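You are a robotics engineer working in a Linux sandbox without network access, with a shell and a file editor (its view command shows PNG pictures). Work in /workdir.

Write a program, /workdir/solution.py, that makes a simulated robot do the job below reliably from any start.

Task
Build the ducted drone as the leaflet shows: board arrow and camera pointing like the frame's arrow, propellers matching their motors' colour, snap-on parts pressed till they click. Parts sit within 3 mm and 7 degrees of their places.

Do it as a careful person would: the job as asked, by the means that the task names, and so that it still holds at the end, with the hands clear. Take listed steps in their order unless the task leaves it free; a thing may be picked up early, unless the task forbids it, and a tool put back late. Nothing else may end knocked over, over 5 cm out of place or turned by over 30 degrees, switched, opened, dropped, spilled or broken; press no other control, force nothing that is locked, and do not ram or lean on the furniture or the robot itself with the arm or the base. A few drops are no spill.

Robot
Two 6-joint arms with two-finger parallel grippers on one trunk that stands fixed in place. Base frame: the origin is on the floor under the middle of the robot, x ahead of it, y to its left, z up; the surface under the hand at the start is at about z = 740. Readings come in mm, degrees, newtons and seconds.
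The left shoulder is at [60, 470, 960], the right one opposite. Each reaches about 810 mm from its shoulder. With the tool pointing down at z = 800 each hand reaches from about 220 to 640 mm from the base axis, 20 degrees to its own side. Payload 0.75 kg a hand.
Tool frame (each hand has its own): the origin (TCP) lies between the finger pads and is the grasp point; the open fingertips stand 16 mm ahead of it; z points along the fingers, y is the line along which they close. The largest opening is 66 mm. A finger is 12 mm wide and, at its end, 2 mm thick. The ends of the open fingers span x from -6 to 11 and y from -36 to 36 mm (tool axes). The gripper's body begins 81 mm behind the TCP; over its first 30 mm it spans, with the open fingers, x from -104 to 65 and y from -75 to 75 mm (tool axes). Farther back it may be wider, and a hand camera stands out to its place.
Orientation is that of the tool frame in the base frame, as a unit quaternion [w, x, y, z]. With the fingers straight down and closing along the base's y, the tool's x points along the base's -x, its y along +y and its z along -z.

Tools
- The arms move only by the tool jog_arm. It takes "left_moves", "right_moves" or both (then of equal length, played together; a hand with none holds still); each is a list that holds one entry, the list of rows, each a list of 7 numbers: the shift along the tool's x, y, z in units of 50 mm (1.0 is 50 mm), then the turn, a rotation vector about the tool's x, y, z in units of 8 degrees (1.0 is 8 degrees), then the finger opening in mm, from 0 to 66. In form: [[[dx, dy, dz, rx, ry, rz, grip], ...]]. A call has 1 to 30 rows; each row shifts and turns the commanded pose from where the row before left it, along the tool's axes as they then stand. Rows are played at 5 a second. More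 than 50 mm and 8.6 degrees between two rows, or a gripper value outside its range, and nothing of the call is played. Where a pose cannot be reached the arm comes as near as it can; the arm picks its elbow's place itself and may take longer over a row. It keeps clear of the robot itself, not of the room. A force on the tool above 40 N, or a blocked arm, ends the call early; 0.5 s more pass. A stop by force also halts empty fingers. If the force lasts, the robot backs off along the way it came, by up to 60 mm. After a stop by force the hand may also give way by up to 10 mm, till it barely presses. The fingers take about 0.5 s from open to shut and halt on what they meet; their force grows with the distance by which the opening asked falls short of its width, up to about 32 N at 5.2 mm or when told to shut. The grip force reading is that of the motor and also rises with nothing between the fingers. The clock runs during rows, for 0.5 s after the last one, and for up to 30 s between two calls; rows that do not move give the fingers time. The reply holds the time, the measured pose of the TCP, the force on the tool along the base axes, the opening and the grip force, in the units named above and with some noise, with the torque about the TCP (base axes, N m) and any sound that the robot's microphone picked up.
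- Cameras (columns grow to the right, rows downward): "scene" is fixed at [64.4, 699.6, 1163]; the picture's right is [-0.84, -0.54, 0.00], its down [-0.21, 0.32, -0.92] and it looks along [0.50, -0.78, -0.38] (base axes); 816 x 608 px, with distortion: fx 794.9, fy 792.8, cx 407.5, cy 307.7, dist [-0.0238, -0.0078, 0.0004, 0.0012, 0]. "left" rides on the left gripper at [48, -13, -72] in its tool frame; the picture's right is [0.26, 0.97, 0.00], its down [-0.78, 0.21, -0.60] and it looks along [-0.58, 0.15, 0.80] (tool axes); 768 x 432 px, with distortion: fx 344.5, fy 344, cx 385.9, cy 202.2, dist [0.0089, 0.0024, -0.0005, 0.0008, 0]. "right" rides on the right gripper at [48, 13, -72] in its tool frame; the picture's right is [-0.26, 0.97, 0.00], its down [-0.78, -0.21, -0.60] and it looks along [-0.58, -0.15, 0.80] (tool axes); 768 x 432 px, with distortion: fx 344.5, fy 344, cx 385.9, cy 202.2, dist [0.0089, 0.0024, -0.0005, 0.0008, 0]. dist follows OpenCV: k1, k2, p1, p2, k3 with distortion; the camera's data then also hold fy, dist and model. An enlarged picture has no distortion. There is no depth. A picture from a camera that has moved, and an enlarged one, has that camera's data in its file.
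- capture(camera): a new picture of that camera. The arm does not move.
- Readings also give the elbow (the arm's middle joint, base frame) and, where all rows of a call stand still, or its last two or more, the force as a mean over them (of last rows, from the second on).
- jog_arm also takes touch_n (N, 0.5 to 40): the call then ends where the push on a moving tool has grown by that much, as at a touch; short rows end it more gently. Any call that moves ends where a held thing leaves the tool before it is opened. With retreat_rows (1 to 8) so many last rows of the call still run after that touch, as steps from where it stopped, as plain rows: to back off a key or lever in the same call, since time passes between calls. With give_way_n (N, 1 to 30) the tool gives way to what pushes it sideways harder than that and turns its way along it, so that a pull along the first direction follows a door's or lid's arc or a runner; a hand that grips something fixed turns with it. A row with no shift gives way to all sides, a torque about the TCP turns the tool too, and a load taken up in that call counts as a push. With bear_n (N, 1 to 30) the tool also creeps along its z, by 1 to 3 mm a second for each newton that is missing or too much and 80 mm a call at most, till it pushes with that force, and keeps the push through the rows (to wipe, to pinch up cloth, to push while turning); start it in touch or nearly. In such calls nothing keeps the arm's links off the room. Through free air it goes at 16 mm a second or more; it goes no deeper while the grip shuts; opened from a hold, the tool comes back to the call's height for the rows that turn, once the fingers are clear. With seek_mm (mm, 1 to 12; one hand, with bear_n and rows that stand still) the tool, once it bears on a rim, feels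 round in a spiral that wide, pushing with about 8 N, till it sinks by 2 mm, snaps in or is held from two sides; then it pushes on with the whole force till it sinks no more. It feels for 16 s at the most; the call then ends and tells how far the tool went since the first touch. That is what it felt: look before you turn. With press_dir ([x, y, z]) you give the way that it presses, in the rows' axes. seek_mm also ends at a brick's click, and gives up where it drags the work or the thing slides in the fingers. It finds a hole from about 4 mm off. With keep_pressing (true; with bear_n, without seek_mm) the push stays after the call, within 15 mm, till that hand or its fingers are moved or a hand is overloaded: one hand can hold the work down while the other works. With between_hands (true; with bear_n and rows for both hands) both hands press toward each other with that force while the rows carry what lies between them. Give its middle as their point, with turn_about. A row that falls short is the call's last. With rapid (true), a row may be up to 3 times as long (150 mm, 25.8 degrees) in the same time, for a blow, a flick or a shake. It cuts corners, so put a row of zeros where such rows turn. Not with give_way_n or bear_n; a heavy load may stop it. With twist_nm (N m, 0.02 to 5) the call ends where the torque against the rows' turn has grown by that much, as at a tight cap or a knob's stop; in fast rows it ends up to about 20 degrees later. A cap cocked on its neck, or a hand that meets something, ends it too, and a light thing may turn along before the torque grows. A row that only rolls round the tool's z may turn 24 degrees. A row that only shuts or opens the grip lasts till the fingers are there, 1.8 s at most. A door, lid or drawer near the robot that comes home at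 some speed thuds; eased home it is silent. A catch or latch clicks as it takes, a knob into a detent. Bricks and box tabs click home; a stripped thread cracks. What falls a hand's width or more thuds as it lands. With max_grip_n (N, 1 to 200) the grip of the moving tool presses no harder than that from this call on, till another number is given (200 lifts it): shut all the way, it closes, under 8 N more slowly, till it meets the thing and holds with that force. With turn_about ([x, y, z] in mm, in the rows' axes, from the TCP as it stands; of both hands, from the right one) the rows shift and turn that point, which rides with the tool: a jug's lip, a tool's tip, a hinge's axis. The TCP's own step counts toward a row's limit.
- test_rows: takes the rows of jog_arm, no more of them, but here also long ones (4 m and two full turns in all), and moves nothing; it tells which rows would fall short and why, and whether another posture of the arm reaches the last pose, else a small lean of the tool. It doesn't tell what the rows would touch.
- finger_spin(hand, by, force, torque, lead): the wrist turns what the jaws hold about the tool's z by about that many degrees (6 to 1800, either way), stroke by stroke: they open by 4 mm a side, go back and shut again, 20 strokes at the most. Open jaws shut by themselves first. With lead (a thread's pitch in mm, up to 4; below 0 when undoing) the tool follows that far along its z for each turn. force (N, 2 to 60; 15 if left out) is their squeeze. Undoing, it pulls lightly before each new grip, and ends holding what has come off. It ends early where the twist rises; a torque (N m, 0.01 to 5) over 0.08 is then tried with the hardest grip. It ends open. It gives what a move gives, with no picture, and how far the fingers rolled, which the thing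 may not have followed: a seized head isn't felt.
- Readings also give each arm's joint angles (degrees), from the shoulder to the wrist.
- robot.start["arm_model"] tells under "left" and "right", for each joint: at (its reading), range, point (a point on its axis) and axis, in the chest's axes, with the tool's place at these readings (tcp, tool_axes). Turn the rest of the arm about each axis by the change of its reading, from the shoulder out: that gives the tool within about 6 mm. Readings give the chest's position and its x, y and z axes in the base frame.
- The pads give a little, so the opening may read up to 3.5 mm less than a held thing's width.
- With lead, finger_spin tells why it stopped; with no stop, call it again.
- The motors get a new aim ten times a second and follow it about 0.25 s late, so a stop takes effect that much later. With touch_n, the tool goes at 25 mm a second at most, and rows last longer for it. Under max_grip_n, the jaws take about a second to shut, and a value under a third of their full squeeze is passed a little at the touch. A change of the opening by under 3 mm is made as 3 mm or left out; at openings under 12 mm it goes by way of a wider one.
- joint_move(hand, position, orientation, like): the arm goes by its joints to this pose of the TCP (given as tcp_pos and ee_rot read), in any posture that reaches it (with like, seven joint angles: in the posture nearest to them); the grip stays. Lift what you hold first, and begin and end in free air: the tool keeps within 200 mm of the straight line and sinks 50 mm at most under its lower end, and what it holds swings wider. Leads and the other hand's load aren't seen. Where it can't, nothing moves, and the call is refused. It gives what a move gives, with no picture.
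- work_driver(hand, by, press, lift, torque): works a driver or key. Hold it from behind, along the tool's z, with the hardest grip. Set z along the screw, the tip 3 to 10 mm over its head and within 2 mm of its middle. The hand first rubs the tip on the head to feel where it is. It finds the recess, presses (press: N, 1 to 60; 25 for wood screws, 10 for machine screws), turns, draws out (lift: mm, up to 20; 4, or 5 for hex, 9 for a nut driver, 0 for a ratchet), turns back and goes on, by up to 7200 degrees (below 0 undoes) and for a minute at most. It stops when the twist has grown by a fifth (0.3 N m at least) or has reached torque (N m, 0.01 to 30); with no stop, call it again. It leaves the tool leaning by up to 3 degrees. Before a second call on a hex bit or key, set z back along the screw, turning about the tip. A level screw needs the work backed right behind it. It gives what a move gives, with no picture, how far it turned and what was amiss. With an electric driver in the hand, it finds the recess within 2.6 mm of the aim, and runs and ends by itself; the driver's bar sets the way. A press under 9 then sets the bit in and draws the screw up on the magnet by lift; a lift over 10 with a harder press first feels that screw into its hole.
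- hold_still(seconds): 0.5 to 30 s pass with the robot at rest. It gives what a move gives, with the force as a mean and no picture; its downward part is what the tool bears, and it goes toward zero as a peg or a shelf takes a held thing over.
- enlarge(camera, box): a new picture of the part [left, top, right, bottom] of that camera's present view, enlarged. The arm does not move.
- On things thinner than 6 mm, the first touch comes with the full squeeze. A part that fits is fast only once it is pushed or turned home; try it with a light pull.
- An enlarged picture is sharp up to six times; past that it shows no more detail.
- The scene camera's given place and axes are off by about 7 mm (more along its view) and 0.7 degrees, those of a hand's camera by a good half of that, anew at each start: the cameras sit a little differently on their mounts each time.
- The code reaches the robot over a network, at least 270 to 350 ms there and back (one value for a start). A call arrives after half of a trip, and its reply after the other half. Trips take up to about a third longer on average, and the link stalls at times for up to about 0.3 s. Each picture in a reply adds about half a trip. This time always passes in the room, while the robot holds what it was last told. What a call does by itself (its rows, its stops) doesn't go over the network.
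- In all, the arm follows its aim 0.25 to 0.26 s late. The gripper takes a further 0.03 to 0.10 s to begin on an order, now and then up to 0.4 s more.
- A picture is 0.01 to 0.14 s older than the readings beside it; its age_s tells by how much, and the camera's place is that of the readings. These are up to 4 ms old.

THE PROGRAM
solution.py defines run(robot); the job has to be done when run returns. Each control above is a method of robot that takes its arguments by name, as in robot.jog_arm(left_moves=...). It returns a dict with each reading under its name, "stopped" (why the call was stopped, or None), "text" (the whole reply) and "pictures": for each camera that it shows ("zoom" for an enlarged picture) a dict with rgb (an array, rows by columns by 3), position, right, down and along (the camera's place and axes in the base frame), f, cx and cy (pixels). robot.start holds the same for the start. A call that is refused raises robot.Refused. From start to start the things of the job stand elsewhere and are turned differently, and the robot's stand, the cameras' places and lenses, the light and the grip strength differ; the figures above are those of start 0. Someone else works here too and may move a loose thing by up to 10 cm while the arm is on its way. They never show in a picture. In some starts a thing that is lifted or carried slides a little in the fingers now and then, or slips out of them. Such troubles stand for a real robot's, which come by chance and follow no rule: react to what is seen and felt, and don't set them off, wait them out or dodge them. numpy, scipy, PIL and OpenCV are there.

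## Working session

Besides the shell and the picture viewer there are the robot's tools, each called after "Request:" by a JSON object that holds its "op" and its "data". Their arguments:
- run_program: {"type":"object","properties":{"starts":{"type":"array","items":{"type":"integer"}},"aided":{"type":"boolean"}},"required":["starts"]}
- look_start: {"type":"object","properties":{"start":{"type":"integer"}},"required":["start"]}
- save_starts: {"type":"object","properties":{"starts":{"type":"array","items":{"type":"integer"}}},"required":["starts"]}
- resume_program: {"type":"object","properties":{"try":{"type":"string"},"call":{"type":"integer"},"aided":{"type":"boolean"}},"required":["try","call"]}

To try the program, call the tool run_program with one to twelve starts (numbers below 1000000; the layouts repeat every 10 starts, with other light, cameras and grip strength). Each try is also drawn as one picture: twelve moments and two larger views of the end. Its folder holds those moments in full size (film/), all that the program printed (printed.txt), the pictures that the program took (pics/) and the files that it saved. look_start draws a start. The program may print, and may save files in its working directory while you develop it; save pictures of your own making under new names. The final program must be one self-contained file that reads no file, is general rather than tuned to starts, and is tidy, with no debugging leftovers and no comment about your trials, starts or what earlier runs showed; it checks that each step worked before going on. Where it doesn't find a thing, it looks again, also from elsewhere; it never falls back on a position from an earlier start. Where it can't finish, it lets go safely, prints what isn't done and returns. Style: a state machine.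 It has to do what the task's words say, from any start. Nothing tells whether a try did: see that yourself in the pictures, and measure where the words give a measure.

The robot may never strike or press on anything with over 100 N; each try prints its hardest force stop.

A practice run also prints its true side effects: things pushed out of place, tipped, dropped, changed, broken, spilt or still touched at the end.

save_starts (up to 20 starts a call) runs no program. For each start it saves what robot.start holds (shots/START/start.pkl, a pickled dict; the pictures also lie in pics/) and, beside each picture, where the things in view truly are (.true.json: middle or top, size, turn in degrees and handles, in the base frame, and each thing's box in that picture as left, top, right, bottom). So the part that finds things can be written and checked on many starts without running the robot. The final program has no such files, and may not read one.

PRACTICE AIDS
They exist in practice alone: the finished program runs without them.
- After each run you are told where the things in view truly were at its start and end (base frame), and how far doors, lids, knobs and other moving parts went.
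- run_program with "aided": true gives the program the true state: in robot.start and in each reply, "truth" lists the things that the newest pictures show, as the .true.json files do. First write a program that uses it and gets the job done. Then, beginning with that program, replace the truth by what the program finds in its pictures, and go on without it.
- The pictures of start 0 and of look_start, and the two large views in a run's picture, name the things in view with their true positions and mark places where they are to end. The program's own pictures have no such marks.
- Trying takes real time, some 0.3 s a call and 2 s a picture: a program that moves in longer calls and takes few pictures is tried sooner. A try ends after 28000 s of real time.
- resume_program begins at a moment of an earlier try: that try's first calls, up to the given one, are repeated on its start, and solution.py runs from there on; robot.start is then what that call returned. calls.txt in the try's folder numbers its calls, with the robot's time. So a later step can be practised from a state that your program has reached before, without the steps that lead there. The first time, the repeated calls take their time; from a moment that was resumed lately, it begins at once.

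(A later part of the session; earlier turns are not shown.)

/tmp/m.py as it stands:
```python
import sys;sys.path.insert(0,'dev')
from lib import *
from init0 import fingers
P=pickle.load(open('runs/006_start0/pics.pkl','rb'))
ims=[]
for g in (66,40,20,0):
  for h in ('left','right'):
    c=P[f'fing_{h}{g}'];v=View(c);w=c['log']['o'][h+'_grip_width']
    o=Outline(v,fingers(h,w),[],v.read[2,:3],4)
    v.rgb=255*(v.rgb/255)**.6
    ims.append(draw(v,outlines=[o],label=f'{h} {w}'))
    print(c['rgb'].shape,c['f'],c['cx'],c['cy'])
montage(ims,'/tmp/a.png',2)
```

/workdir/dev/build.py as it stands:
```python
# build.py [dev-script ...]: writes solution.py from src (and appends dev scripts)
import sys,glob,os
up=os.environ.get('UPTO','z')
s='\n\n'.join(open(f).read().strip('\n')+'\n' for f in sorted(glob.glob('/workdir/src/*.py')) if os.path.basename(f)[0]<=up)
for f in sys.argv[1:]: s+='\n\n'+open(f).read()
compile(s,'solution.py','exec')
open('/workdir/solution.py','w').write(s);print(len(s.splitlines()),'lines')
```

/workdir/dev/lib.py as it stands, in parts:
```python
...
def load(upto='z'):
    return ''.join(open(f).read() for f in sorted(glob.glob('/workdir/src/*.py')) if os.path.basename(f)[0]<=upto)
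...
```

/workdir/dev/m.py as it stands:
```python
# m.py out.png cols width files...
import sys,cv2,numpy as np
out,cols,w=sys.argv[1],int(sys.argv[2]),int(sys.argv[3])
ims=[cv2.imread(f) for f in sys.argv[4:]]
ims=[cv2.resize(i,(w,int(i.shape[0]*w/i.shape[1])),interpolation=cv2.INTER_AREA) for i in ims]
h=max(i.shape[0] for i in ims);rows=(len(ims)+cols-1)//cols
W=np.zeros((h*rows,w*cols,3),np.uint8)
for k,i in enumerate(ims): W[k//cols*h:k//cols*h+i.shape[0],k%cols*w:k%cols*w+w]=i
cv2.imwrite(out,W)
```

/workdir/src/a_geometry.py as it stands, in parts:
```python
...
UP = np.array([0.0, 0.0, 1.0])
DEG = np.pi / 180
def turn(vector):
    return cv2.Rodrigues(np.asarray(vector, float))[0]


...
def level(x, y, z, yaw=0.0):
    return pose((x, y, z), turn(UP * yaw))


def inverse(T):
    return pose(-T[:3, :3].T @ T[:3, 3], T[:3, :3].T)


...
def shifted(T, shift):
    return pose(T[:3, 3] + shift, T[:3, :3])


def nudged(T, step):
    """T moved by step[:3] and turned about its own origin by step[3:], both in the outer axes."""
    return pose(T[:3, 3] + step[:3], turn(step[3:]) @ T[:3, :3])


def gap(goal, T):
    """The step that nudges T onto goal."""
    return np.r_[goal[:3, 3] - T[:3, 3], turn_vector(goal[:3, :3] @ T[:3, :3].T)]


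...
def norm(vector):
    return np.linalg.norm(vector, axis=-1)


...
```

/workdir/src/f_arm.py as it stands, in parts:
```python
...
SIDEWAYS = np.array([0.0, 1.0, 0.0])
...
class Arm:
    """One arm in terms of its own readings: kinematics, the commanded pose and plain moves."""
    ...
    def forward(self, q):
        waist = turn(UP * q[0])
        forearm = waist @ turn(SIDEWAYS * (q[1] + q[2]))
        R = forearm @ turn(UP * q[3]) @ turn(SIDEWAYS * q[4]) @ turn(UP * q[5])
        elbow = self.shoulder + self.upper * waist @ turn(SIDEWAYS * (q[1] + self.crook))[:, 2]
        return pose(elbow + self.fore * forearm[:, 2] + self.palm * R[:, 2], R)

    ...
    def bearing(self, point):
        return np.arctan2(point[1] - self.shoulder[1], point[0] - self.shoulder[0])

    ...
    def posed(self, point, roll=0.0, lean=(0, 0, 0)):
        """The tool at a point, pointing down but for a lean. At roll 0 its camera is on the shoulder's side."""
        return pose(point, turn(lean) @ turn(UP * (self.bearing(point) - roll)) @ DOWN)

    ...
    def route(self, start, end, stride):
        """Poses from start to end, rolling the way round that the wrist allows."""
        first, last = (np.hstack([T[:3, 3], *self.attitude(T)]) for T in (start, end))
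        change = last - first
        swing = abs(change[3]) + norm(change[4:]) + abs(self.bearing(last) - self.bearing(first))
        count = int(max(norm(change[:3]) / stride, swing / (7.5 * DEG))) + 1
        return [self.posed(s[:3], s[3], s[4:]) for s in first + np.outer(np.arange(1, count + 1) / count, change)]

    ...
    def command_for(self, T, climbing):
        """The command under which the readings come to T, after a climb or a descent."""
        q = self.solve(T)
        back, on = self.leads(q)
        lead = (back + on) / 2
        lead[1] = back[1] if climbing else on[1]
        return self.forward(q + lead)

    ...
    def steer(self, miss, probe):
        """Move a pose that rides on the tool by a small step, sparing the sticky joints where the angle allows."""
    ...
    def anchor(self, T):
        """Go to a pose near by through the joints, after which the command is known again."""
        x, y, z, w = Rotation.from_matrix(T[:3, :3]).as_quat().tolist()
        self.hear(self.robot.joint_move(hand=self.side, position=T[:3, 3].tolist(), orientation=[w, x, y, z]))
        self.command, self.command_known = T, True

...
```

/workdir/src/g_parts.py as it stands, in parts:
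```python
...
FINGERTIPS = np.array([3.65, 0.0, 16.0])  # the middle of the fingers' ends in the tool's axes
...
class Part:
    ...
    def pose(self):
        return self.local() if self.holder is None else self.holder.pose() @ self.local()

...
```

```bash
cd /workdir; sed -n '/^CHOOSE/,$p' runs/011_start0/log.txt | cut -c1-330; grep -n "battery" runs/011_start1/log.txt | cut -c1-200
```

```text
CHOOSE c49 t=39.7 cpu=15 
APPROACH c49 t=39.7 cpu=15 right duct at [ 377.6  -192.55] roll 21 lean 0 cost 0.0 q [ 41.  34. 102.   0.  44.  21.] -> [ 340. -340.]
  [33 c52 r duct table FAIL 0.11] n=1689 span=0.0 step [ 0.94  0.76 -0.14] [0.01 0.01 0.7 ] sd [0.1  0.07 0.19] m=0
  [34 c53 r duct table ok 0.46/0.28/0.27] n=1453 span=16 step [6.33 5.08 3.47] [ 0.29 -0.2  -0.35] sd [0.12 0.07 0.2 ] m=20
GRASP c53 t=61.5 cpu=15 
   glide to 24.0 c53: 39.8(8.2,0.3) 34.6(0.2,0.4) 32.0(-0.0,0.4) 30.1(-0.5,-0.8) 28.2(-1.6,-0.9) 25.4(0.2,0.0) 24.5(0.8,0.2) ang [ 0.56 -0.42 -0.24]
  [35 c60 r duct table ok 0.69] n=1486 span=0.0 step [-0.34  0.28  0.02] [ 0.01 -0.12  0.15] sd [0.06 0.04 0.1 ] m=6
   glide to 7.0 c60: 24.5(0.4,0.6) 19.7(-0.2,0.6) 16.5(-2.7,-0.6) 13.8(-0.6,-0.5) 11.7(0.6,-0.5) 9.3(0.1,0.6) 5.9(1.9,0.5) ang [ 0.14 -0.35 -0.13]
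   glide to 7.0 c67: 15.3(2.9,-0.0) 15.0(-1.7,0.4) 12.6(0.2,0.2) 9.4(1.9,0.6) 8.1(-0.0,0.6) 7.4(-0.6,-0.4) ang [-0.07  0.2  -0.35]
   glide to 0.0 c72: 7.4(-0.6,-0.4) 4.6(-1.7,-0.9) 3.7(-1.2,-0.2) 0.4(1.1,-0.3) ang [ 0.   -0.26  0.56]
CARRY c76 t=91.2 cpu=16 
  [36 c79 r duct hand ok 0.50] n=1242 span=0.0 step [ 0.57  0.15 -1.24] [-0.19 -0.35  0.53] sd [0.06 0.05 0.09] m=1 held [-0.54  0.07  1.19  0.2  -0.33 -0.54]
SET_DOWN c79 t=95.9 cpu=16 
   glide to -0.5 c79: 19.7(-2.9,-1.2) 15.3(-1.1,0.2) 9.5(0.7,0.3) 6.7(-0.4,-0.5) 4.9(-0.5,-0.3) 2.4(-1.4,0.7) 1.1(0.0,0.8) 0.3(-0.1,0.9) 0.3(-0.1,0.9) 0.3(-0.2,0.9) 0.2(-0.2,0.9) ang [-0.1  -0.08  0.33]
  [37 c93 r duct table ok 0.55] n=1693 span=0.0 step [ 0.19 -0.32  2.1 ] [ 0.05 -0.15  0.02] sd [0.06 0.04 0.12] m=21
CHOOSE c93 t=114.1 cpu=16 
APPROACH c93 t=114.1 cpu=16 right frame at [523.05 -87.08] roll 37 lean 8 cost 0.3 q [41. 63. 44. -5. 67. 41.] -> [ 410. -175.]
  [38 c95 r frame table FAIL 0.22] n=2035 span=0.0 step [0.43 1.17 0.27] [-0.   -0.03  0.19] sd [0.13 0.08 0.23] m=0
  [39 c96 r frame table ok 0.64/0.14/0.17] n=2063 span=16 step [ 8.12 -4.76 -2.51] [-0.11 -0.05  0.08] sd [0.14 0.07 0.23] m=14
GRASP c96 t=118.5 cpu=16 
   glide to 24.0 c96: 48.7(3.4,-7.2) 41.5(0.9,0.2) 36.1(-3.0,-0.5) 33.3(-0.3,-0.6) 31.4(-1.6,-0.5) 28.5(-0.3,0.9) 27.3(-1.8,0.9) 24.5(-0.6,0.5) 23.7(-0.9,0.7) ang [-0.13  0.35 -0.29]
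  [40 c105 r frame table ok 0.73] n=1782 span=0.0 step [ 0.23 -0.29 -1.23] [-0.05 -0.24  0.01] sd [0.08 0.06 0.14] m=19
   glide to 7.0 c105: 24.9(-1.0,0.2) 19.9(0.5,-0.3) 15.6(-1.4,-1.3) 8.5(4.3,0.1) 12.1(-1.1,0.5) 11.4(-2.0,0.5) 6.7(2.8,0.2) ang [ 0.31 -0.72 -0.06]
   glide to 7.0 c112: 17.6(1.1,1.3) 14.4(0.8,-0.5) 15.4(-3.7,0.1) 15.3(-3.5,0.1) 11.7(1.7,0.3) 9.3(-1.2,-0.9) 8.9(-1.4,-0.9) 7.6(-0.3,0.7) 4.9(1.3,0.9) ang [-0.39 -0.04 -0.11]
   glide to 7.0 c121: 19.2(-0.1,0.8) 19.1(0.5,0.7) 14.7(0.5,0.2) 13.2(-0.8,0.3) 11.3(-0.4,-0.7) 8.9(-1.1,-0.9) 8.0(-1.2,-0.7) 5.7(1.0,-0.7) ang [ 0.18 -0.5   0.05]
   glide to 0.0 c128: 5.7(1.0,-0.7) 3.2(-0.0,1.2) 2.2(-1.0,1.3) -1.3(1.0,0.2) ang [ 0.32 -0.14 -0.4 ]
CARRY c132 t=166.0 cpu=17 
  [41 c135 r frame hand ok 0.67] n=1644 span=0.0 step [0.3  0.21 0.46] [-0.07 -0.15 -0.49] sd [0.09 0.04 0.13] m=0 held [-0.41 -0.03 -0.4   0.21 -0.07  0.46]
SET_DOWN c135 t=170.9 cpu=17 
   glide to -0.5 c135: 19.1(-0.1,-0.9) 13.6(0.5,-0.5) 12.4(-1.7,-0.0) 8.1(-1.1,0.1) 5.9(-0.2,0.3) 2.6(1.2,-0.7) 1.7(0.8,-0.8) 0.6(-1.5,-0.5) -0.9(0.6,-0.3) ang [-0.02 -0.22 -0.11]
  [42 c147 r frame table ok 0.69] n=1964 span=0.0 step [ 0.48 -0.46 -1.25] [-0.02 -0.13  0.19] sd [0.08 0.05 0.14] m=8
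CHOOSE c147 t=187.2 cpu=17 
APPROACH c147 t=187.2 cpu=17 right flight board at [ 425.32 -339.02] roll 165 lean 0 cost 0.0 q [ 20.  29. 112.   0.  39. 165.] -> seat
  [43 c150 r flight board table FAIL 0.05] n=1285 span=0.0 step [ 0.93  0.64 -0.02] [ 0.02 -0.02  1.24] sd [0.09 0.07 0.29] m=0
  [44 c151 r flight board table ok 0.73/0.72/0.73] n=826 span=16 step [ 5.17 -1.78 -1.53] [ 0.09 -0.37 -9.97] sd [0.06 0.04 0.2 ] m=10
GRASP c151 t=195.7 cpu=17 
   glide to 24.0 c151: 43.2(4.0,-3.6) 37.8(0.9,0.3) 33.7(-0.0,0.4) 31.7(-0.7,0.0) 30.4(-2.3,-0.6) 29.9(-1.7,-0.4) 27.5(1.1,0.2) 24.0(2.8,0.5) ang [ 0.24 -1.12 -0.19]
  [45 c159 r flight board table ok 0.67] n=1257 span=0.0 step [-0.43 -0.28 -0.64] [-0.04 -0.02  0.02] sd [0.05 0.03 0.12] m=8
   glide to 7.0 c159: 24.3(2.5,0.9) 20.2(-2.3,0.3) 15.7(0.1,-0.7) 12.3(-0.4,-0.1) 11.4(-1.2,-0.0) 9.8(0.2,-0.0) 8.2(0.1,-0.1) 5.6(1.0,0.1) ang [ 0.14 -0.27 -0.07]
   glide to 0.0 c166: 5.6(1.0,0.1) 5.1(-1.0,-0.6) 2.3(0.4,-0.4) -0.9(2.4,0.8) ang [-0.01 -0.19 -0.18]
CARRY c170 t=220.0 cpu=17 
  !c172 None ['right hand out of reach, approached as far as the arm can: row 7 (row 7: joint 6 at its end (1 is at the shoulder); short by 13.0 mm and 1.0 degrees)']
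Trouble: the arm was stopped: out of reach
left [-1.42  0.87 -0.39  3.66 -0.06 -1.61]
right [-0.09  0.43 -0.51 -0.2   0.04  0.17]
5:  [3 c11 r battery table FAIL 0.37/0.38/0.11] n=815 span=10 step [-1.22 -0.89 -0.51] [-0.06  0.18  9.75] sd [0.25 0.1  0.35] m=2
6:  [4 c12 r battery table FAIL 0.14/0.06/0.03] n=717 span=10 step [ 7.39 -0.53  0.09] [-0.02 -0.06  0.65] sd [0.48 0.08 0.54] m=1
11:  [9 c17 r battery table FAIL 0.21/0.14/0.16] n=374 span=10 step [10.71  1.37  0.12] [ 0.01 -0.01 -2.43] sd [0.81 0.21 0.44] m=2
12:  [10 c20 r battery table FAIL 0.18/0.09/0.08] n=734 span=10 step [ 5.32  5.36 -0.1 ] [-0.04 -0.02 -1.38] sd [0.36 0.35 0.45] m=1
14:  [12 c22 r battery table FAIL 0.17/0.13/0.25] n=709 span=10 step [ 1.06  1.68 -0.31] [ 0.01 -0.02  4.46] sd [0.43 0.39 0.44] m=0
15:  [13 c23 r battery table FAIL 0.10/0.11/0.09] n=691 span=10 step [ 1.46  1.94 -0.05] [-0.   -0.01 -2.74] sd [0.49 0.34 0.44] m=0
19:  [17 c27 r battery table FAIL 0.14/0.09/0.08] n=374 span=10 step [-3.56 -3.09 -0.14] [-0.05 -0.04  2.86] sd [0.58 0.62 0.53] m=0
22:  [20 c30 r battery table FAIL 0.24/0.16/0.15] n=500 span=10 step [-6.43 -2.99 -0.  ] [ 0.01 -0.   -1.9 ] sd [1.15 0.07 0.6 ] m=1
24:  [22 c34 r battery table FAIL 0.09/0.13/0.07] n=497 span=10 step [ 2.73  1.52 -0.26] [-0.02  0.02  0.5 ] sd [0.43 0.18 0.54] m=0
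25:  [23 c35 r battery table FAIL 0.08/0.10/0.09] n=516 span=10 step [ 2.91 -9.51 -0.02] [ 0.   -0.   -1.94] sd [0.5  0.33 0.62] m=1
26:  [24 c36 r battery table FAIL 0.12/0.10/0.14] n=506 span=10 step [-4.3  -2.79 -0.07] [-0.01  0.01  1.11] sd [0.4  0.22 0.48] m=0
28:  [26 c38 r battery table FAIL 0.12/0.08/0.08] n=561 span=10 step [-4.58 -0.37  0.09] [-0.01 -0.01  3.42] sd [0.61 0.2  0.57] m=0
29:  [27 c39 r battery table FAIL 0.14/0.10/0.07] n=401 span=10 step [ 1.21 -1.63 -0.05] [-0.01  0.01  4.65] sd [0.69 0.43 0.66] m=0
35:  [33 c45 r battery table FAIL 0.24/0.14/0.19] n=489 span=10 step [7.2  5.15 0.03] [-0.   -0.   -3.22] sd [1.26 0.31 0.65] m=1
37:  [35 c50 l battery table FAIL 0.10/0.11/0.11] n=560 span=10 step [ 2.15 -8.42 -0.07] [ 0.01 -0.   -1.19] sd [0.39 0.31 0.49] m=1
39:  [37 c52 l battery table FAIL 0.12/0.08/0.07] n=662 span=10 step [-2.58  3.79  0.05] [-0.01  0.02  1.03] sd [0.59 0.27 0.56] m=0
40:  [38 c53 l battery table FAIL 0.12/0.14/0.10] n=532 span=10 step [0.07 0.87 0.04] [-0.01 -0.01 -2.3 ] sd [0.5  0.37 0.58] m=0
41:  [39 c54 l battery table FAIL 0.14/0.08/0.06] n=559 span=10 step [-2.28  6.11  0.11] [-0.01  0.02  0.49] sd [0.43 0.54 0.6 ] m=1
44:  [42 c57 l battery table FAIL 0.15/0.11/0.06] n=482 span=10 step [-1.13 -0.76 -0.19] [ 0.03  0.04 -4.3 ] sd [1.   0.79 0.78] m=0
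48:  [46 c63 l battery table FAIL 0.07/0.10/0.10] n=621 span=10 step [-12.46   4.95  -0.31] [0.03 0.04 1.42] sd [0.61 0.59 0.57] m=2
49:  [47 c64 l battery table FAIL 0.06/0.17/0.06] n=451 span=10 step [2.57 7.44 0.18] [ 0.04 -0.03  0.7 ] sd [0.71 0.53 0.58] m=1
51:  [49 c68 l battery table FAIL 0.10/0.06/0.11] n=212 span=10 step [ 1.33 -9.09  0.1 ] [-0.02  0.03  7.69] sd [0.29 0.7  0.84] m=1
52:  [50 c69 l battery table FAIL 0.21/0.08/0.08] n=576 span=10 step [ 1.32  0.37 -0.32] [0.04 0.   1.93] sd [0.68 0.78 0.75] m=0
53:  [51 c70 l battery table FAIL 0.13/0.12/0.06] n=541 span=10 step [11.11 -8.33  0.48] [-0.03 -0.06  5.77] sd [1.52 1.2  0.96] m=3
54:  [52 c73 l battery table FAIL 0.10/0.12/0.05] n=645 span=10 step [ 4.89 -5.38 -0.07] [0.   0.02 0.06] sd [0.17 0.37 0.51] m=1
55:  [53 c74 l battery table FAIL 0.24/0.12/0.17] n=466 span=10 step [ 0.48 10.92 -0.32] [-0.01  0.06  2.21] sd [1.21 1.06 0.72] m=1
56:  [54 c78 r battery table FAIL 0.16/0.15/0.12] n=499 span=10 step [0.9  1.22 0.07] [0.06 0.02 3.2 ] sd [0.11 0.54 0.7 ] m=0
57:  [55 c79 r battery table FAIL 0.21/0.21/0.19] n=708 span=10 step [ 0.68 10.42  0.06] [ 0.01 -0.02 -0.68] sd [0.6  0.14 0.55] m=1
58:  [56 c80 r battery table FAIL 0.16/0.20/0.21] n=569 span=10 step [-0.46  4.75 -0.01] [0.   0.   1.41] sd [0.65 0.46 0.56] m=0
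59:  [57 c83 r battery table FAIL 0.17/0.21/0.20] n=775 span=10 step [-0.01  0.71 -0.06] [ 0.01 -0.   -0.73] sd [0.48 0.22 0.46] m=0
60:Trouble: not found: battery
```

```bash
cd /workdir; cat > dev/fr4.py <<'E'
import sys;sys.path.insert(0,'dev')
from lib import *
class Rb: pass
rb=Rb();rb.start=pickle.load(open('shots/1/start.pkl','rb'));a=Arm(rb,'right')
L=pickle.load(open('runs/010_start1/fric.pkl','rb'))
S=[l for l in L if l[0]=='stair']
for l in S[14:62]:
    c=a.forward(l[1][-1]);g=gap(l[4],c);R=turn(-a.bearing(c[:3,3])*UP)
    print(R@g[:3],R@g[3:]/DEG,'solve',(l[2]-S[0][1][-1])/DEG,'rep',l[3]-S[0][1][-1]/DEG)
E
python3 dev/fr4.py
```

```text
[-3.    0.13 -7.56] [ 0.03  0.98 -0.1 ] solve [ 0.8   1.66 -0.66  0.83 -0.82  0.89] rep [ 0.77  1.65 -0.62  0.9  -0.82  0.8 ]
[-2.45  0.71 -8.02] [ 0.    0.92 -0.16] solve [ 0.79  1.67 -0.65  0.7  -0.8   0.95] rep [ 0.77  1.65 -0.52  0.7  -0.82  0.9 ]
[-2.76  1.65 -8.98] [ 0.02  0.97 -0.22] solve [ 0.8   1.65 -0.47  0.62 -0.81  1.  ] rep [ 0.77  1.65 -0.42  0.7  -0.82  0.9 ]
[ -3.76   2.12 -10.33] [ 0.07  1.12 -0.38] solve [ 0.73  1.62 -0.2   0.59 -0.81  1.06] rep [ 0.67  1.65 -0.12  0.7  -0.82  0.9 ]
[ -3.7    0.88 -10.69] [0.19 1.13 0.14] solve [ 0.43  1.58 -0.11  0.63 -0.73  0.15] rep [ 0.37  1.65 -0.12  0.7  -0.72  0.1 ]
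[ -4.29   0.73 -11.06] [-0.07  1.41  0.23] solve [ 0.42  1.58 -0.11  0.21 -0.36  0.25] rep [ 0.37  1.55 -0.12  0.3  -0.32  0.1 ]
[ -3.68   1.66 -11.42] [0.01 1.31 0.17] solve [ 0.4   1.56 -0.07  0.21 -0.38  0.23] rep [ 0.37  1.55 -0.12  0.3  -0.32  0.1 ]
[ -4.16   1.93 -12.38] [ 0.17  1.42 -0.03] solve [ 0.27  1.55  0.08  0.3  -0.31  0.18] rep [ 0.27  1.55  0.08  0.3  -0.32  0.1 ]
[ -4.22   1.46 -13.24] [ 0.28  1.43 -0.19] solve [ 0.06  1.54  0.22  0.35 -0.33  0.05] rep [ 0.07  1.55  0.28  0.3  -0.32 -0.  ]
[ -5.04   1.63 -14.3 ] [ 0.3   1.48 -0.25] solve [-0.03  1.46  0.54  0.26 -0.42  0.02] rep [-0.03  1.45  0.48  0.3  -0.32 -0.1 ]
[ -6.11   0.7  -14.46] [-0.15  1.94  0.06] solve [-0.04  1.46  0.5  -0.38  0.17 -0.  ] rep [-0.13  1.45  0.48 -0.3   0.18 -0.2 ]
[ -5.44   1.7  -14.62] [-0.08  1.84  0.  ] solve [-0.05  1.43  0.52 -0.38  0.19 -0.01] rep [-0.13  1.45  0.48 -0.3   0.18 -0.2 ]
[ -4.79   2.2  -14.99] [ 0.    1.74 -0.06] solve [-0.13  1.42  0.54 -0.38  0.18 -0.08] rep [-0.13  1.35  0.58 -0.3   0.18 -0.2 ]
[ -5.52   1.51 -15.35] [ 0.08  1.63 -0.11] solve [-0.35  1.19  0.97 -0.39 -0.02 -0.29] rep [-0.43  1.25  0.78 -0.3   0.18 -0.3 ]
[ -5.15   1.98 -14.81] [ 0.2   1.64 -0.17] solve [-0.44  1.09  0.94 -0.35  0.21 -0.41] rep [-0.43  1.15  0.88 -0.4   0.38 -0.4 ]
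[ -4.34   1.58 -15.18] [ 0.28  1.54 -0.33] solve [-0.63  1.1   0.92 -0.35  0.22 -0.49] rep [-0.63  1.15  0.88 -0.4   0.38 -0.5 ]
[ -4.55   1.5  -15.24] [ 0.32  1.7  -0.02] solve [-0.75  1.06  0.93 -0.41  0.5  -0.95] rep [-0.73  1.05  0.98 -0.4   0.48 -1.  ]
[ -4.13   1.55 -15.21] [ 0.4   1.6  -0.08] solve [-0.88  0.97  1.02 -0.41  0.51 -1.08] rep [-0.93  0.95  1.08 -0.4   0.58 -1.2 ]
[ -5.18   0.73 -15.27] [-0.03  1.79  0.12] solve [-0.9   0.82  1.23 -1.02  0.74 -1.  ] rep [-0.93  0.85  1.08 -1.    0.98 -1.  ]
[ -4.86   1.76 -14.64] [0.05 1.69 0.07] solve [-0.9   0.65  1.32 -1.02  0.82 -1.01] rep [-0.93  0.75  1.28 -1.    0.98 -1.  ]
[ -4.7    1.63 -14.2 ] [ 0.17  1.7  -0.24] solve [-1.07  0.53  1.36 -0.97  1.01 -0.95] rep [-1.03  0.55  1.38 -1.    0.98 -1.  ]
[ -4.6    1.43 -14.07] [ 0.24  1.6  -0.41] solve [-1.23  0.37  1.53 -0.98  1.   -1.  ] rep [-1.23  0.35  1.58 -1.    0.98 -1.  ]
[ -4.29   1.32 -14.43] [ 0.33  1.5  -0.1 ] solve [-1.38  0.3   1.66 -1.    0.93 -1.5 ] rep [-1.43  0.35  1.58 -1.    0.98 -1.6 ]
[ -4.53   1.64 -14.1 ] [ 0.3   1.43 -0.04] solve [-1.42  0.1   1.88 -1.13  0.95 -1.58] rep [-1.43  0.15  1.88 -1.    1.08 -1.7 ]
[ -5.65   0.99 -14.17] [0.05 1.8  0.15] solve [-1.49  0.04  1.95 -1.53  1.42 -1.68] rep [-1.53  0.05  1.88 -1.5   1.48 -1.7 ]
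[ -4.83   0.87 -14.23] [ 0.12  1.7  -0.01] solve [-1.65  0.02  1.92 -1.53  1.47 -1.73] rep [-1.63  0.05  1.88 -1.5   1.48 -1.7 ]
[ -5.58  -0.21 -13.57] [0.04 1.8  0.05] solve [-1.65 -0.02  1.91 -1.53  1.51 -1.73] rep [-1.63 -0.05  1.98 -1.5   1.48 -1.7 ]
[ -6.32  -1.28 -13.  ] [-0.03  1.9   0.1 ] solve [-1.65 -0.04  1.9  -1.53  1.54 -1.73] rep [-1.63 -0.05  1.88 -1.5   1.58 -1.7 ]
[ -6.86  -1.12 -12.53] [-0.11  2.    0.01] solve [-1.49 -0.02  1.84 -1.52  1.58 -1.44] rep [-1.43 -0.05  1.88 -1.6   1.58 -1.4 ]
[ -6.65  -1.79 -11.77] [-0.19  1.74  0.07] solve [-1.44 -0.12  1.91 -1.52  1.25 -1.39] rep [-1.43 -0.05  1.88 -1.5   1.38 -1.4 ]
[ -7.17  -2.41 -11.2 ] [-0.16  1.81  0.12] solve [-1.43 -0.12  1.87 -1.39  1.26 -1.45] rep [-1.43 -0.05  1.88 -1.5   1.28 -1.4 ]
[ -7.62  -2.31 -10.64] [-0.38  1.84  0.28] solve [-1.22 -0.14  1.85 -1.55  1.22 -1.25] rep [-1.23 -0.15  1.88 -1.5   1.28 -1.3 ]
[-6.38 -2.03 -9.17] [-0.06  1.68 -0.13] solve [-1.23 -0.09  1.49 -1.07  1.28 -1.06] rep [-1.23 -0.15  1.48 -1.1   1.28 -1.  ]
[-6.09 -2.14 -8.51] [ 0.04  1.6  -0.19] solve [-1.19 -0.06  1.36 -0.85  1.2  -1.03] rep [-1.13 -0.15  1.38 -0.9   1.18 -1.  ]
[-6.43 -3.03 -7.94] [-0.08  1.59 -0.13] solve [-1.15 -0.08  1.35 -0.89  1.12 -0.97] rep [-1.13 -0.05  1.38 -0.9   1.18 -1.  ]
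[-6.18 -2.73 -6.98] [-0.09  1.55  0.03] solve [-1.01 -0.07  1.19 -0.81  1.13 -0.98] rep [-0.93 -0.05  1.18 -0.9   1.18 -1.  ]
[-5.67 -2.12 -5.81] [-0.2   1.54  0.2 ] solve [-0.78 -0.02  0.91 -0.84  1.25 -0.84] rep [-0.73 -0.05  0.98 -0.9   1.18 -0.8 ]
[-5.58 -2.33 -4.85] [-0.32  1.53  0.25] solve [-0.65 -0.02  0.75 -0.88  1.29 -0.7 ] rep [-0.63 -0.05  0.88 -0.9   1.18 -0.7 ]
[-3.72 -2.45 -4.99] [-0.2   0.83 -0.16] solve [-0.62  0.    0.82 -0.64  0.41 -0.33] rep [-0.63 -0.05  0.88 -0.6   0.38 -0.5 ]
[-4.8  -1.43 -5.12] [-0.13  1.    0.11] solve [-0.42  0.04  0.87 -0.46  0.4  -0.44] rep [-0.43  0.05  0.88 -0.5   0.48 -0.5 ]
[-5.03 -1.12 -5.46] [-0.28  1.25  0.2 ] solve [-0.22  0.28  0.59 -0.54  0.58 -0.23] rep [-0.23  0.25  0.68 -0.5   0.48 -0.3 ]
[-5.86 -1.99 -5.9 ] [-0.25  1.31  0.22] solve [-0.24  0.33  0.69 -0.41  0.4  -0.29] rep [-0.23  0.35  0.68 -0.5   0.48 -0.3 ]
[-6.24 -1.54 -5.94] [ 0.03  1.4  -0.09] solve [-0.21  0.42  0.6   0.03  0.38 -0.14] rep [-0.23  0.45  0.68  0.    0.38 -0.2 ]
[-5.25 -2.13 -5.48] [-0.02  1.25 -0.03] solve [-0.16  0.54  0.36  0.07  0.25 -0.11] rep [-0.13  0.55  0.38  0.    0.38 -0.1 ]
[-5.33 -1.8  -5.92] [-0.1   1.35  0.03] solve [0.02 0.73 0.19 0.07 0.23 0.07] rep [-0.03  0.75  0.18  0.    0.38  0.1 ]
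[-3.75 -1.71 -6.86] [-0.02  0.9  -0.13] solve [ 0.1   0.93  0.12  0.27 -0.45  0.24] rep [ 0.07  0.95  0.18  0.3  -0.42  0.2 ]
[-4.31 -1.5  -6.29] [-0.1   1.    0.03] solve [ 0.26  0.94  0.06  0.27 -0.4   0.3 ] rep [ 0.27  0.95  0.18  0.3  -0.42  0.3 ]
[-4.88 -1.01 -6.23] [-0.18  1.1   0.09] solve [ 0.45  0.99  0.02  0.27 -0.42  0.49] rep [ 0.47  0.95  0.18  0.3  -0.42  0.4 ]
```

```bash
cd /workdir; cat > dev/x_fric2.py <<'E'
import pickle
def run(robot):
    a=Arm(robot,'right');L=[];rng=np.random.default_rng(1);probe=pose(FINGERTIPS) if 'FINGERTIPS' in globals() else pose((3.65,0,16))
    a.anchor(a.posed(np.array([410,-175,860.])))
    play=a.play
    def kicked(poses,rest=0):
        T=poses[-1];return play(poses[:-1]+[T@level(0,0,0,1.5*DEG),T],rest)
    def jm(poses,rest=0): a.anchor(poses[-1])
    def cart(miss,g,turning):
        m=miss.copy();m[:2]*=g
        if not turning or norm(m[3:])<0.8*DEG: m[3:]=0
        return play(a.route(a.command,nudged(a.command@probe,m)@inverse(probe),4),1)
    def cartj(miss,g,turning):
        m=miss.copy();m[:2]*=g
        if not turning or norm(m[3:])<0.8*DEG: m[3:]=0
        T=nudged(a.command@probe,m)@inverse(probe)
        side=turn(UP*a.bearing(T[:3,3]))[:,1];e=miss[:3]@side;lead=(T[:3,3]-a.read[:3,3])@side
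        if abs(e)>0.35 and lead*np.sign(e)<0.9+abs(e)*g: T=shifted(T,side*(np.sign(e)*(0.9+abs(e)*g)-lead))
        return play(a.route(a.command,T,4),1)
    for rep in range(4):
      for tag in ('joint','kick','jm','cart1','cart.6','cartj'):
        p=[(410,-175,810),(470,-130,810),(360,-250,810),(520,-90,815)][rep];lean=turn(UP*a.bearing(np.array(p)))@SIDEWAYS*-(0,0,0,15)[rep]*DEG
        goal=a.posed(np.array(p,float)+rng.uniform(-5,5,3),rng.uniform(-.5,.5),lean)
        T=shifted(goal,np.r_[rng.uniform(-3,3,2),22]);a.play=play
        a.play(a.route(a.command,a.command_for(shifted(T,20*UP),True),20)+a.route(shifted(T,20*UP),a.command_for(T,False),10),2)
        a.play={'kick':kicked,'jm':jm}.get(tag,play);tr=[]
        for k in range(20):
            miss=gap(goal@probe,a.read@probe);tr.append(np.r_[turn(-UP*a.bearing(goal[:3,3]))@miss[:3],norm(miss[3:])/DEG])
            if miss[2]>-0.5: break
            far=-miss[2];miss[2]=-2
            if tag=='cartj': cartj(miss,0.7,far>10)
            elif tag.startswith('cart'): cart(miss,float(tag[4:]),far>10)
            else: a.steer(miss,probe)
        L.append((tag,rep,np.array(tr)));pickle.dump(L,open('fric.pkl','wb'))
E
UPTO=f python3 dev/build.py dev/x_fric2.py; cat > dev/fr5.py <<'E'
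import pickle,sys,numpy as np
np.set_printoptions(precision=2,suppress=True,linewidth=200)
L=sum((pickle.load(open(f'runs/{r}/fric.pkl','rb')) for r in sys.argv[1:]),[])
for tag in dict.fromkeys(l[0] for l in L):
    print(tag.ljust(8),*[f"rep{rep} {np.sqrt((np.concatenate([l[2][-5:] for l in L if l[0]==tag and l[1]==rep])**2).mean(0))[[0,1,3]]} dz sd {np.concatenate([np.diff(l[2][-6:,2]) for l in L if l[0]==tag and l[1]==rep]).std():.2f} |" for rep in sorted({l[1] for l in L})])
E
```

```text
802 lines
```

Request:
{"op": "run_program", "data": {"starts": [0,1], "aided": true}}

```text
start 0: the program ran to its end; ended at 396 s after 298 calls; force stops 0; side effects: none; picture: runs/012_start0/film.png
truly, at the start (base frame, mm): ducted drone frame middle [528.0, -92.0, 756.0], turned -90.0 degrees; flight board middle [426.0, -342.0, 746.0], turned -57.0 degrees; propeller duct middle [377.0, 72.0, 753.0], turned -97.0 degrees; propeller duct middle [385.0, -189.0, 753.0], turned -73.0 degrees; propeller duct middle [618.0, -285.0, 753.0], turned -90.0 degrees; propeller duct middle [545.0, 60.0, 753.0], turned -61.0 degrees; push-on propeller middle [428.0, 254.0, 748.0], turned -90.0 degrees; push-on propeller middle [579.0, 239.0, 748.0], turned -93.0 degrees; push-on propeller middle [636.0, 209.0, 748.0], turned -112.0 degrees; push-on propeller middle [521.0, 200.0, 748.0], turned -127.0 degrees; camera canopy middle [683.0, -406.0, 754.0], turned -90.0 degrees; clip-in battery middle [515.0, -414.0, 749.0], turned -4.0 degrees; video antenna middle [708.0, 199.0, 762.0], turned -86.0 degrees; thumb nut middle [450.0, 337.0, 746.0], turned -90.0 degrees; thumb nut middle [508.0, 337.0, 746.0], turned -90.0 degrees; spacer middle [450.0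, 387.0, 752.0], turned -90.0 degrees
truly, at the end (base frame, mm): ducted drone frame middle [528.0, -92.0, 756.0], turned -90.0 degrees; flight board middle [426.0, -342.0, 746.0], turned -57.0 degrees; propeller duct middle [377.0, 72.0, 753.0], turned -97.0 degrees; propeller duct middle [325.0, -254.0, 753.0], turned -71.0 degrees; propeller duct middle [618.0, -285.0, 753.0], turned -90.0 degrees; propeller duct middle [545.0, 60.0, 753.0], turned -61.0 degrees; push-on propeller middle [428.0, 254.0, 748.0], turned -90.0 degrees; push-on propeller middle [579.0, 239.0, 748.0], turned -93.0 degrees; push-on propeller middle [636.0, 209.0, 748.0], turned -112.0 degrees; push-on propeller middle [521.0, 200.0, 748.0], turned -127.0 degrees; camera canopy middle [683.0, -406.0, 754.0], turned -90.0 degrees; clip-in battery middle [515.0, -414.0, 749.0], turned -4.0 degrees; video antenna middle [708.0, 199.0, 762.0], turned -86.0 degrees; ducted drone leaflet middle [820.0, -56.0, 873.0], turned -88.0 degrees; thumb nut middle [450.0, 337.0, 746.0], turned -90.0 degrees; thumb nut middle [508.0, 337.0, 746.0], turned -90.0 degrees

start 1: the program ran to its end; ended at 433 s after 306 calls; force stops 0; side effects: none; picture: runs/012_start1/film.png
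truly, at the start (base frame, mm): ducted drone frame middle [569.0, -67.0, 756.0], turned -87.0 degrees; flight board middle [467.0, -438.0, 746.0], turned -65.0 degrees; propeller duct middle [441.0, 78.0, 753.0], turned -105.0 degrees; propeller duct middle [453.0, -256.0, 753.0], turned -80.0 degrees; propeller duct middle [599.0, -266.0, 753.0], turned -89.0 degrees; propeller duct middle [566.0, 97.0, 753.0], turned -68.0 degrees; push-on propeller middle [455.0, 263.0, 748.0], turned -86.0 degrees; push-on propeller middle [580.0, 255.0, 748.0], turned -115.0 degrees; push-on propeller middle [660.0, 179.0, 748.0], turned -108.0 degrees; push-on propeller middle [421.0, 207.0, 748.0], turned -87.0 degrees; camera canopy middle [583.0, -395.0, 754.0], turned -110.0 degrees; clip-in battery middle [502.0, -362.0, 749.0], turned 16.0 degrees; video antenna middle [722.0, 244.0, 762.0], turned -120.0 degrees; thumb nut middle [450.0, 337.0, 746.0], turned -90.0 degrees; spacer middle [450.0, 387.0, 752.0], turned -90.0 degrees; thumb nut middle [508.0, 337.0, 746.0], turned -90.0 degrees
truly, at the end (base frame, mm): ducted drone frame middle [569.0, -67.0, 756.0], turned -87.0 degrees; flight board middle [467.0, -438.0, 746.0], turned -65.0 degrees; propeller duct middle [441.0, 78.0, 753.0], turned -105.0 degrees; propeller duct middle [453.0, -256.0, 753.0], turned -80.0 degrees; propeller duct middle [599.0, -266.0, 753.0], turned -89.0 degrees; propeller duct middle [566.0, 97.0, 753.0], turned -68.0 degrees; push-on propeller middle [455.0, 263.0, 748.0], turned -86.0 degrees; push-on propeller middle [580.0, 255.0, 748.0], turned -115.0 degrees; push-on propeller middle [660.0, 179.0, 748.0], turned -108.0 degrees; push-on propeller middle [421.0, 207.0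, 748.0], turned -87.0 degrees; camera canopy middle [583.0, -395.0, 754.0], turned -110.0 degrees; clip-in battery middle [502.0, -362.0, 749.0], turned 16.0 degrees; video antenna middle [722.0, 244.0, 762.0], turned -120.0 degrees; ducted drone leaflet middle [787.0, -213.0, 873.0], turned -94.0 degrees; thumb nut middle [450.0, 337.0, 746.0], turned -90.0 degrees; spacer middle [450.0, 387.0, 752.0], turned -90.0 degrees
```

```bash
cd /workdir; python3 dev/fr5.py 012_start0 012_start1
```

```text
joint    rep0 [1.08 0.51 0.46] dz sd 0.75 | rep1 [0.81 0.34 0.55] dz sd 1.10 | rep2 [1.14 0.84 0.56] dz sd 0.61 | rep3 [1.29 0.41 0.65] dz sd 1.13 |
kick     rep0 [0.97 0.41 0.56] dz sd 1.06 | rep1 [1.17 0.75 0.63] dz sd 0.98 | rep2 [0.87 0.4  0.5 ] dz sd 0.56 | rep3 [0.84 0.58 0.59] dz sd 1.30 |
jm       rep0 [0.87 0.34 0.4 ] dz sd 0.92 | rep1 [0.72 0.58 0.53] dz sd 1.42 | rep2 [1.12 0.46 0.54] dz sd 0.64 | rep3 [0.95 0.45 0.5 ] dz sd 1.29 |
cart1    rep0 [0.88 0.28 0.28] dz sd 0.80 | rep1 [0.97 0.43 0.33] dz sd 0.88 | rep2 [0.38 0.39 0.31] dz sd 0.53 | rep3 [1.31 0.32 0.2 ] dz sd 1.43 |
cart.6   rep0 [0.57 0.45 0.26] dz sd 0.65 | rep1 [0.3  0.4  0.43] dz sd 0.51 | rep2 [0.38 0.47 0.36] dz sd 0.31 | rep3 [0.62 0.35 0.38] dz sd 1.05 |
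cartj    rep0 [1.44 0.45 0.33] dz sd 0.81 | rep1 [0.83 0.33 0.38] dz sd 0.82 | rep2 [0.56 0.37 0.28] dz sd 0.49 | rep3 [0.86 0.31 0.22] dz sd 1.11 |
```

```bash
cd /workdir; python3 dev/m.py /tmp/a.png 2 700 runs/011_start1/v003.jpg runs/011_start0/v003.jpg runs/011_start0/v034.jpg runs/011_start0/v041.jpg runs/011_start0/v044.jpg runs/011_start0/v045.jpg
```

```text
(no output)
```

View /tmp/a.png

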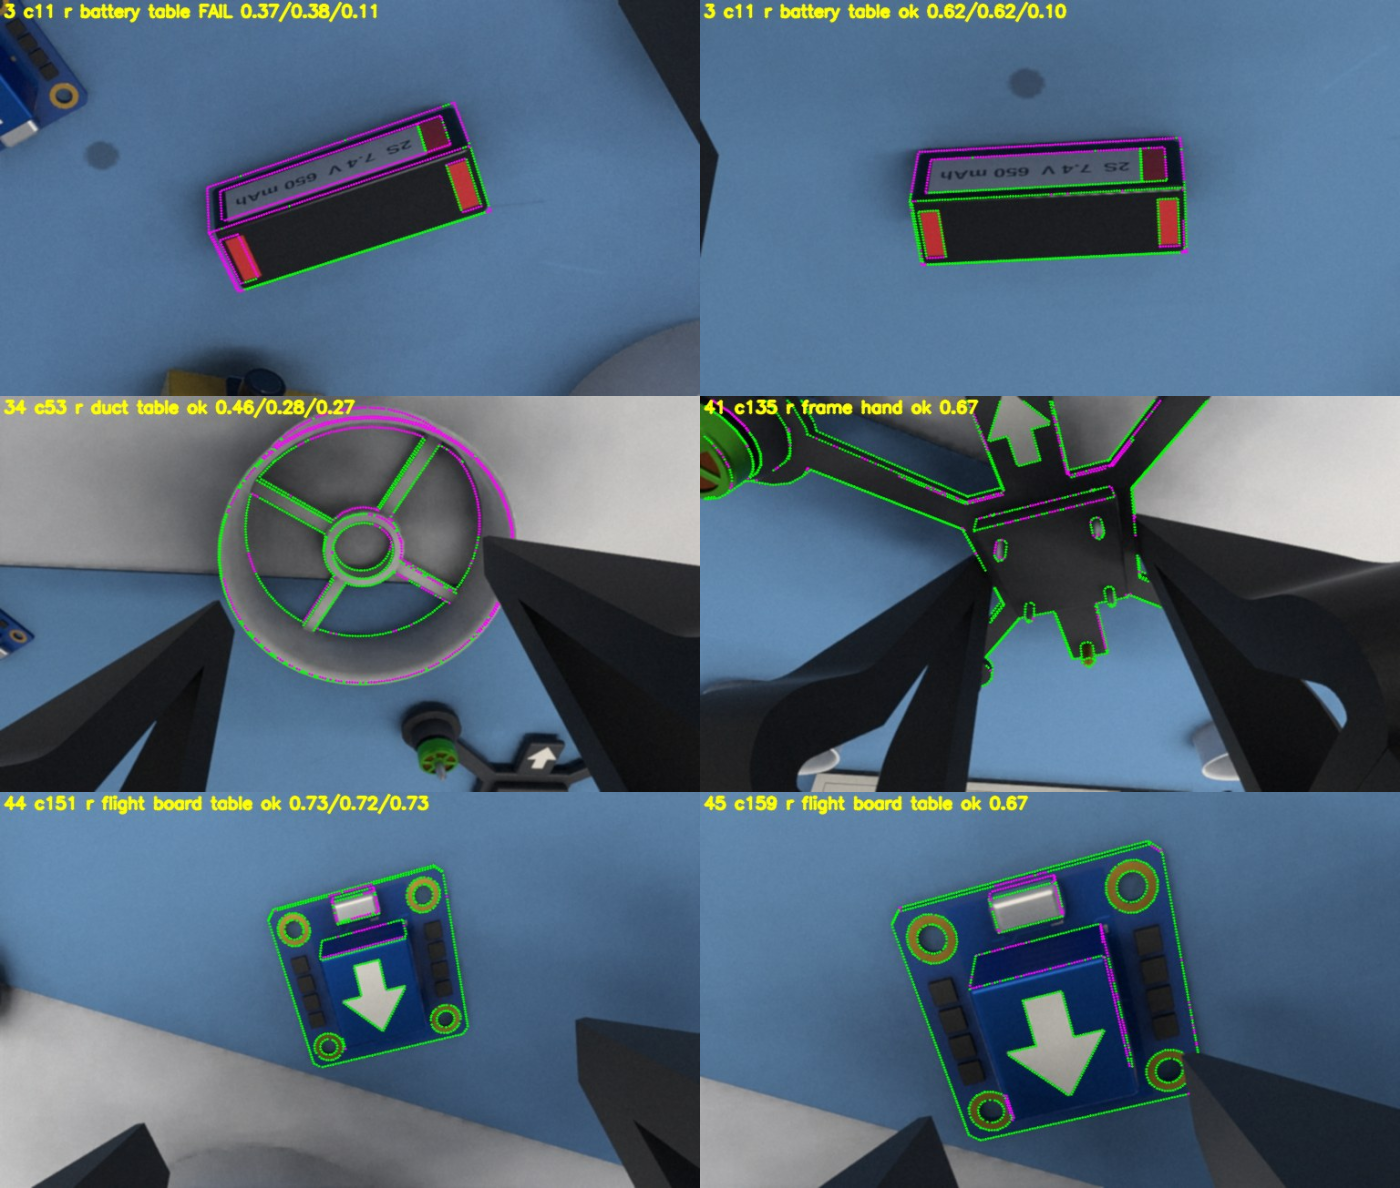

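```bash
cd /workdir; python3 dev/m.py /tmp/a.png 2 700 runs/008_start0/v00{4,8}.jpg runs/008_start0/v0{16,22,32,33}.jpg; cat dev/tints.py | head -50; cat dev/tune.py
```

```text
import sys,time;sys.path.insert(0,'dev')
from lib import *
def undist(c):
    K=np.array([[c['f'],0,c['cx']],[0,c['fy'],c['cy']],[0,0,1]]);K2=K.copy();K2[1,1]=c['f']
    d=dict(c);d['rgb']=cv2.undistort(c['rgb'],K,np.array(c['dist']),None,K2);return d
SH={'ducted drone frame':[frame_shape()],'flight board':[board_shape()],'camera canopy':[canopy_shape()],'clip-in battery':[battery_shape()],'propeller duct':[duct_shape()],'push-on propeller':[propeller_shape('orange'),propeller_shape('green')],'video antenna':[antenna_shape()]}
FS={s:(finger_shape(s),knuckle_shape(s)) for s in(-1,1)}
rows=[];Q={};ims=[]
for st in range(20):
    S=pickle.load(open(f'shots/{st}/start.pkl','rb'))
    for h in ('right','left'):
        c=undist(S['pictures'][h]);g=balance(c['rgb']);v=View(c,g);G=inverse(v.read)@reported_pose(S,h)
        oth=[(sh,G@pose((0,s*33,0))) for s in(-1,1) for sh in FS[s]];up=v.read[2,:3]
        col=tint(v.rgb[::4,::4]).reshape(-1,3);m=np.array([-.4,.3])
        for _ in range(8): w=np.exp(-(norm(col[:,:2]-m)/.12)**2);m=w@col[:,:2]/w.sum()
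        fits=[]
        for t in json.load(open(f'shots/{st}/pics/000_{h}.true.json'))['things']:
            if t['name'] not in SH: continue
            T=inverse(v.read)@level(*t['centre'][:2],743 if 'drone frame' in t['name'] else 740,(t['yaw']-90)*DEG);best=None
            for sh in SH[t['name']]:
                sc=scan(v,[(sh,np.eye(4))],[T],oth,up,35)
                if not sc: continue
                f=Fit(v,[(sh,np.eye(4))],sc[0][1],np.diag(np.r_[[6]*3,[3*DEG]*3]**2),oth,up,(6,4));f.sc=sc[0][0]
                if best is None or f.quality>best.quality: best=f
            if best is None or best.count<25: continue
            Q.setdefault(t['name'],[]).append((best.sc,best.quality));fits.append(best)
            if best.quality>.42:
                o=best.outline;k=best.hits>.15
                for i,sg in enumerate((-1,1)):
                    cc=tint(sample(v.rgb,(o.pixels+sg*SIDE*o.across)[None]))[0]
                    rows+=[(p,r,*x[:2],x[2]-w@col[:,2]/w.sum(),*m) for p,r,x in zip(o.paint[i,k],o.rise[i,k],cc[k])]
        print(st,h,g,m,round(np.exp(w@col[:,2]/w.sum())))
        if st in (3,4,6,7,12,16): ims.append(draw(v,fits))
R=np.array(rows);np.save('/tmp/tints.npy',R)
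for i,p in enumerate(PAINTS):
    r=R[R[:,0]==i]
    if len(r)>5: print(p,len(r),np.median(r[:,2:4],0),r[:,2:4].std(0),(r[:,2:4]-r[:,5:7]).std(0),np.polyfit(r[:,1],r[:,4],1)[::-1],r[:,4].std().round(2))
for k,q in Q.items(): print(k,len(q),np.percentile(q,[10,25,50,90],axis=0).T.ravel())
montage(ims,'/tmp/a.png',3,640)
# bundle adjustment of the two-decimal literals of one model function over fitted pictures
import sys,re;sys.path.insert(0,'dev')
from lib import *
import lib
FN=dict(frame='frame_shape',board='board_shape',canopy='canopy_shape',battery='battery_shape',duct='duct_shape',prop='propeller_shape',antenna='antenna_shape',finger='finger_shape')
def tune(model,items,reaches=(10,8,6,4,4,3),write=True,sig=1.5):
    src=open('src/c_models.py').read()
    m=re.search(r'def %s\(.*?return s.done\(\)\n'%FN[model],src,re.S);code=m.group(0)
    toks=[t for t in re.finditer(r'(?<![\d.])\d+\.\d\d(?!\d)',code) if t.group(0)!='0.05']
    x0=np.array([float(t.group(0)) for t in toks]);x=x0.copy()
    def text(x,fmt):
        o='';p=0
        for t,v in zip(toks,x): o+=code[p:t.start()]+fmt%v;p=t.end()
        return o+code[p:]
    def build(x,kind):
        g=dict(vars(lib));exec(text(x,'(%.6f)'),g)
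        if model=='finger': return [g[FN[model]](s) for s in (-1,1)]
        return [g[FN[model]](*([kind] if model=='prop' else []))]
    for it in items: it['view']=View(it['pic'],it['gains'])
    n=len(x)
    for reach in reaches:
        kinds={it['kind'] for it in items}
        S={k:build(x,k) for k in kinds}
        D={k:[np.array([(b[j].points-S[k][j].points)/.01 for b in bs]) for j in range(len(S[k]))] for k in kinds for bs in [[build(x+.01*e,k) for e in np.eye(n)]]}
        for it in items:
            v=it['view'];T=it['pose'];mem=it.get('members',[np.eye(4)])
            up=it.get('up',T[:3,2])
            o=Outline(v,[(s,T@M) for s,M in zip(S[it['kind']],mem)],it['others']+[(s,T@M) for s,M in it.get('riders',[])],up,3.0);it['o']=o
            it['pl'],it['me']=o.search(v,reach);it['loc']=carry(inverse(T),o.points)
            dl=np.zeros((n,len(o.points),3))
            for j,(s,M) in enumerate(zip(S[it['kind']],mem)):
                k=o.body==j;e=s.edges[o.edge[k]];d=D[it['kind']][j]
                dl[:,k]=(d[:,e[:,0]]*(1-o.share[k,None])+d[:,e[:,1]]*o.share[k,None])@M[:3,:3].T
            it['dl']=dl
        xs=x.copy()
        for width in np.geomspace(reach/1.5,max(reach/5,.8),6):
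            G={};[G.setdefault(it.get('group',id(it)),len(G)) for it in items];N=n+6*len(G);H=np.zeros((N,N));b=np.zeros(N)
            H[:n,:n]+=np.eye(n)/sig**2;b[:n]+=(x0-x)/sig**2
            for i,it in enumerate(items):
                v,T,o=it['view'],it['pose'],it['o'];i=G[it.get('group',id(it))]
                pts=carry(T,it['loc']+np.einsum('k,kpj->pj',x-xs,it['dl']))
                mv=((v.project(pts)-o.pixels)*o.across).sum(1);w,off=matches(it['pl'],it['me'],mv,width)
                J=o.jacobian(v,pts);Jf=np.c_[np.einsum('pj,kpj->pk',J@T[:3,:3],it['dl']),J,np.cross(pts-T[:3,3],J)]
                w=w/(2*width)**2;ix=np.r_[0:n,n+6*i:n+6*i+6]
                H[np.ix_(ix,ix)]+=Jf.T@(Jf*w[:,None]);b[ix]+=Jf.T@(w*off)
                B=it.get('belief',np.diag(1/np.r_[[12,12,8] if it['scene'] else [10,10,3],[(.7 if it['scene'] else 2)*DEG]*3]**2));ix=ix[n:]
                H[np.ix_(ix,ix)]+=B;b[ix]+=B@gap(it['prior'],T)
                it['hits']=(it['me']*(np.abs(it['pl']-mv[:,None])<1.5)).max(1)
            d=np.linalg.solve(H,b);x+=d[:n]
            for it in items: i=G[it.get('group',id(it))];it['pose']=nudged(it['pose'],d[n+6*i:n+6*i+6])
    sd=np.sqrt(np.diag(np.linalg.inv(H))[:n])
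    print(model,' '.join(f'{a:.2f}>{b:.2f}'+(f'({s:.1f})' if s>.25 else '') for a,b,s in zip(x0,x,sd)))
    print('  q',np.array([it['hits'].mean() for it in items]))
    if write: open('src/c_models.py','w').write(src[:m.start()]+text(x,'%.2f').replace('--','')+src[m.end():])
    ims=[]
    for it in items:
        class F: outline=it['o'];hits=it['hits']
        ims.append(crop(draw(it['view'],[F]),it['o'].pixels))
        for k in ('view','o','pl','me','loc','dl','hits'): del it[k]
    return ims
if __name__=='__main__':
    items=pickle.load(open(sys.argv[1],'rb'));ims=[]
    for model in sys.argv[2:]:
        ims+=tune(model,[it for it in items if it['kind']==model or model=='prop' and it['kind'] in('orange','green')])
    pickle.dump(items,open(sys.argv[1],'wb'))
    montage(ims[:12],'/tmp/a.png',3)
```

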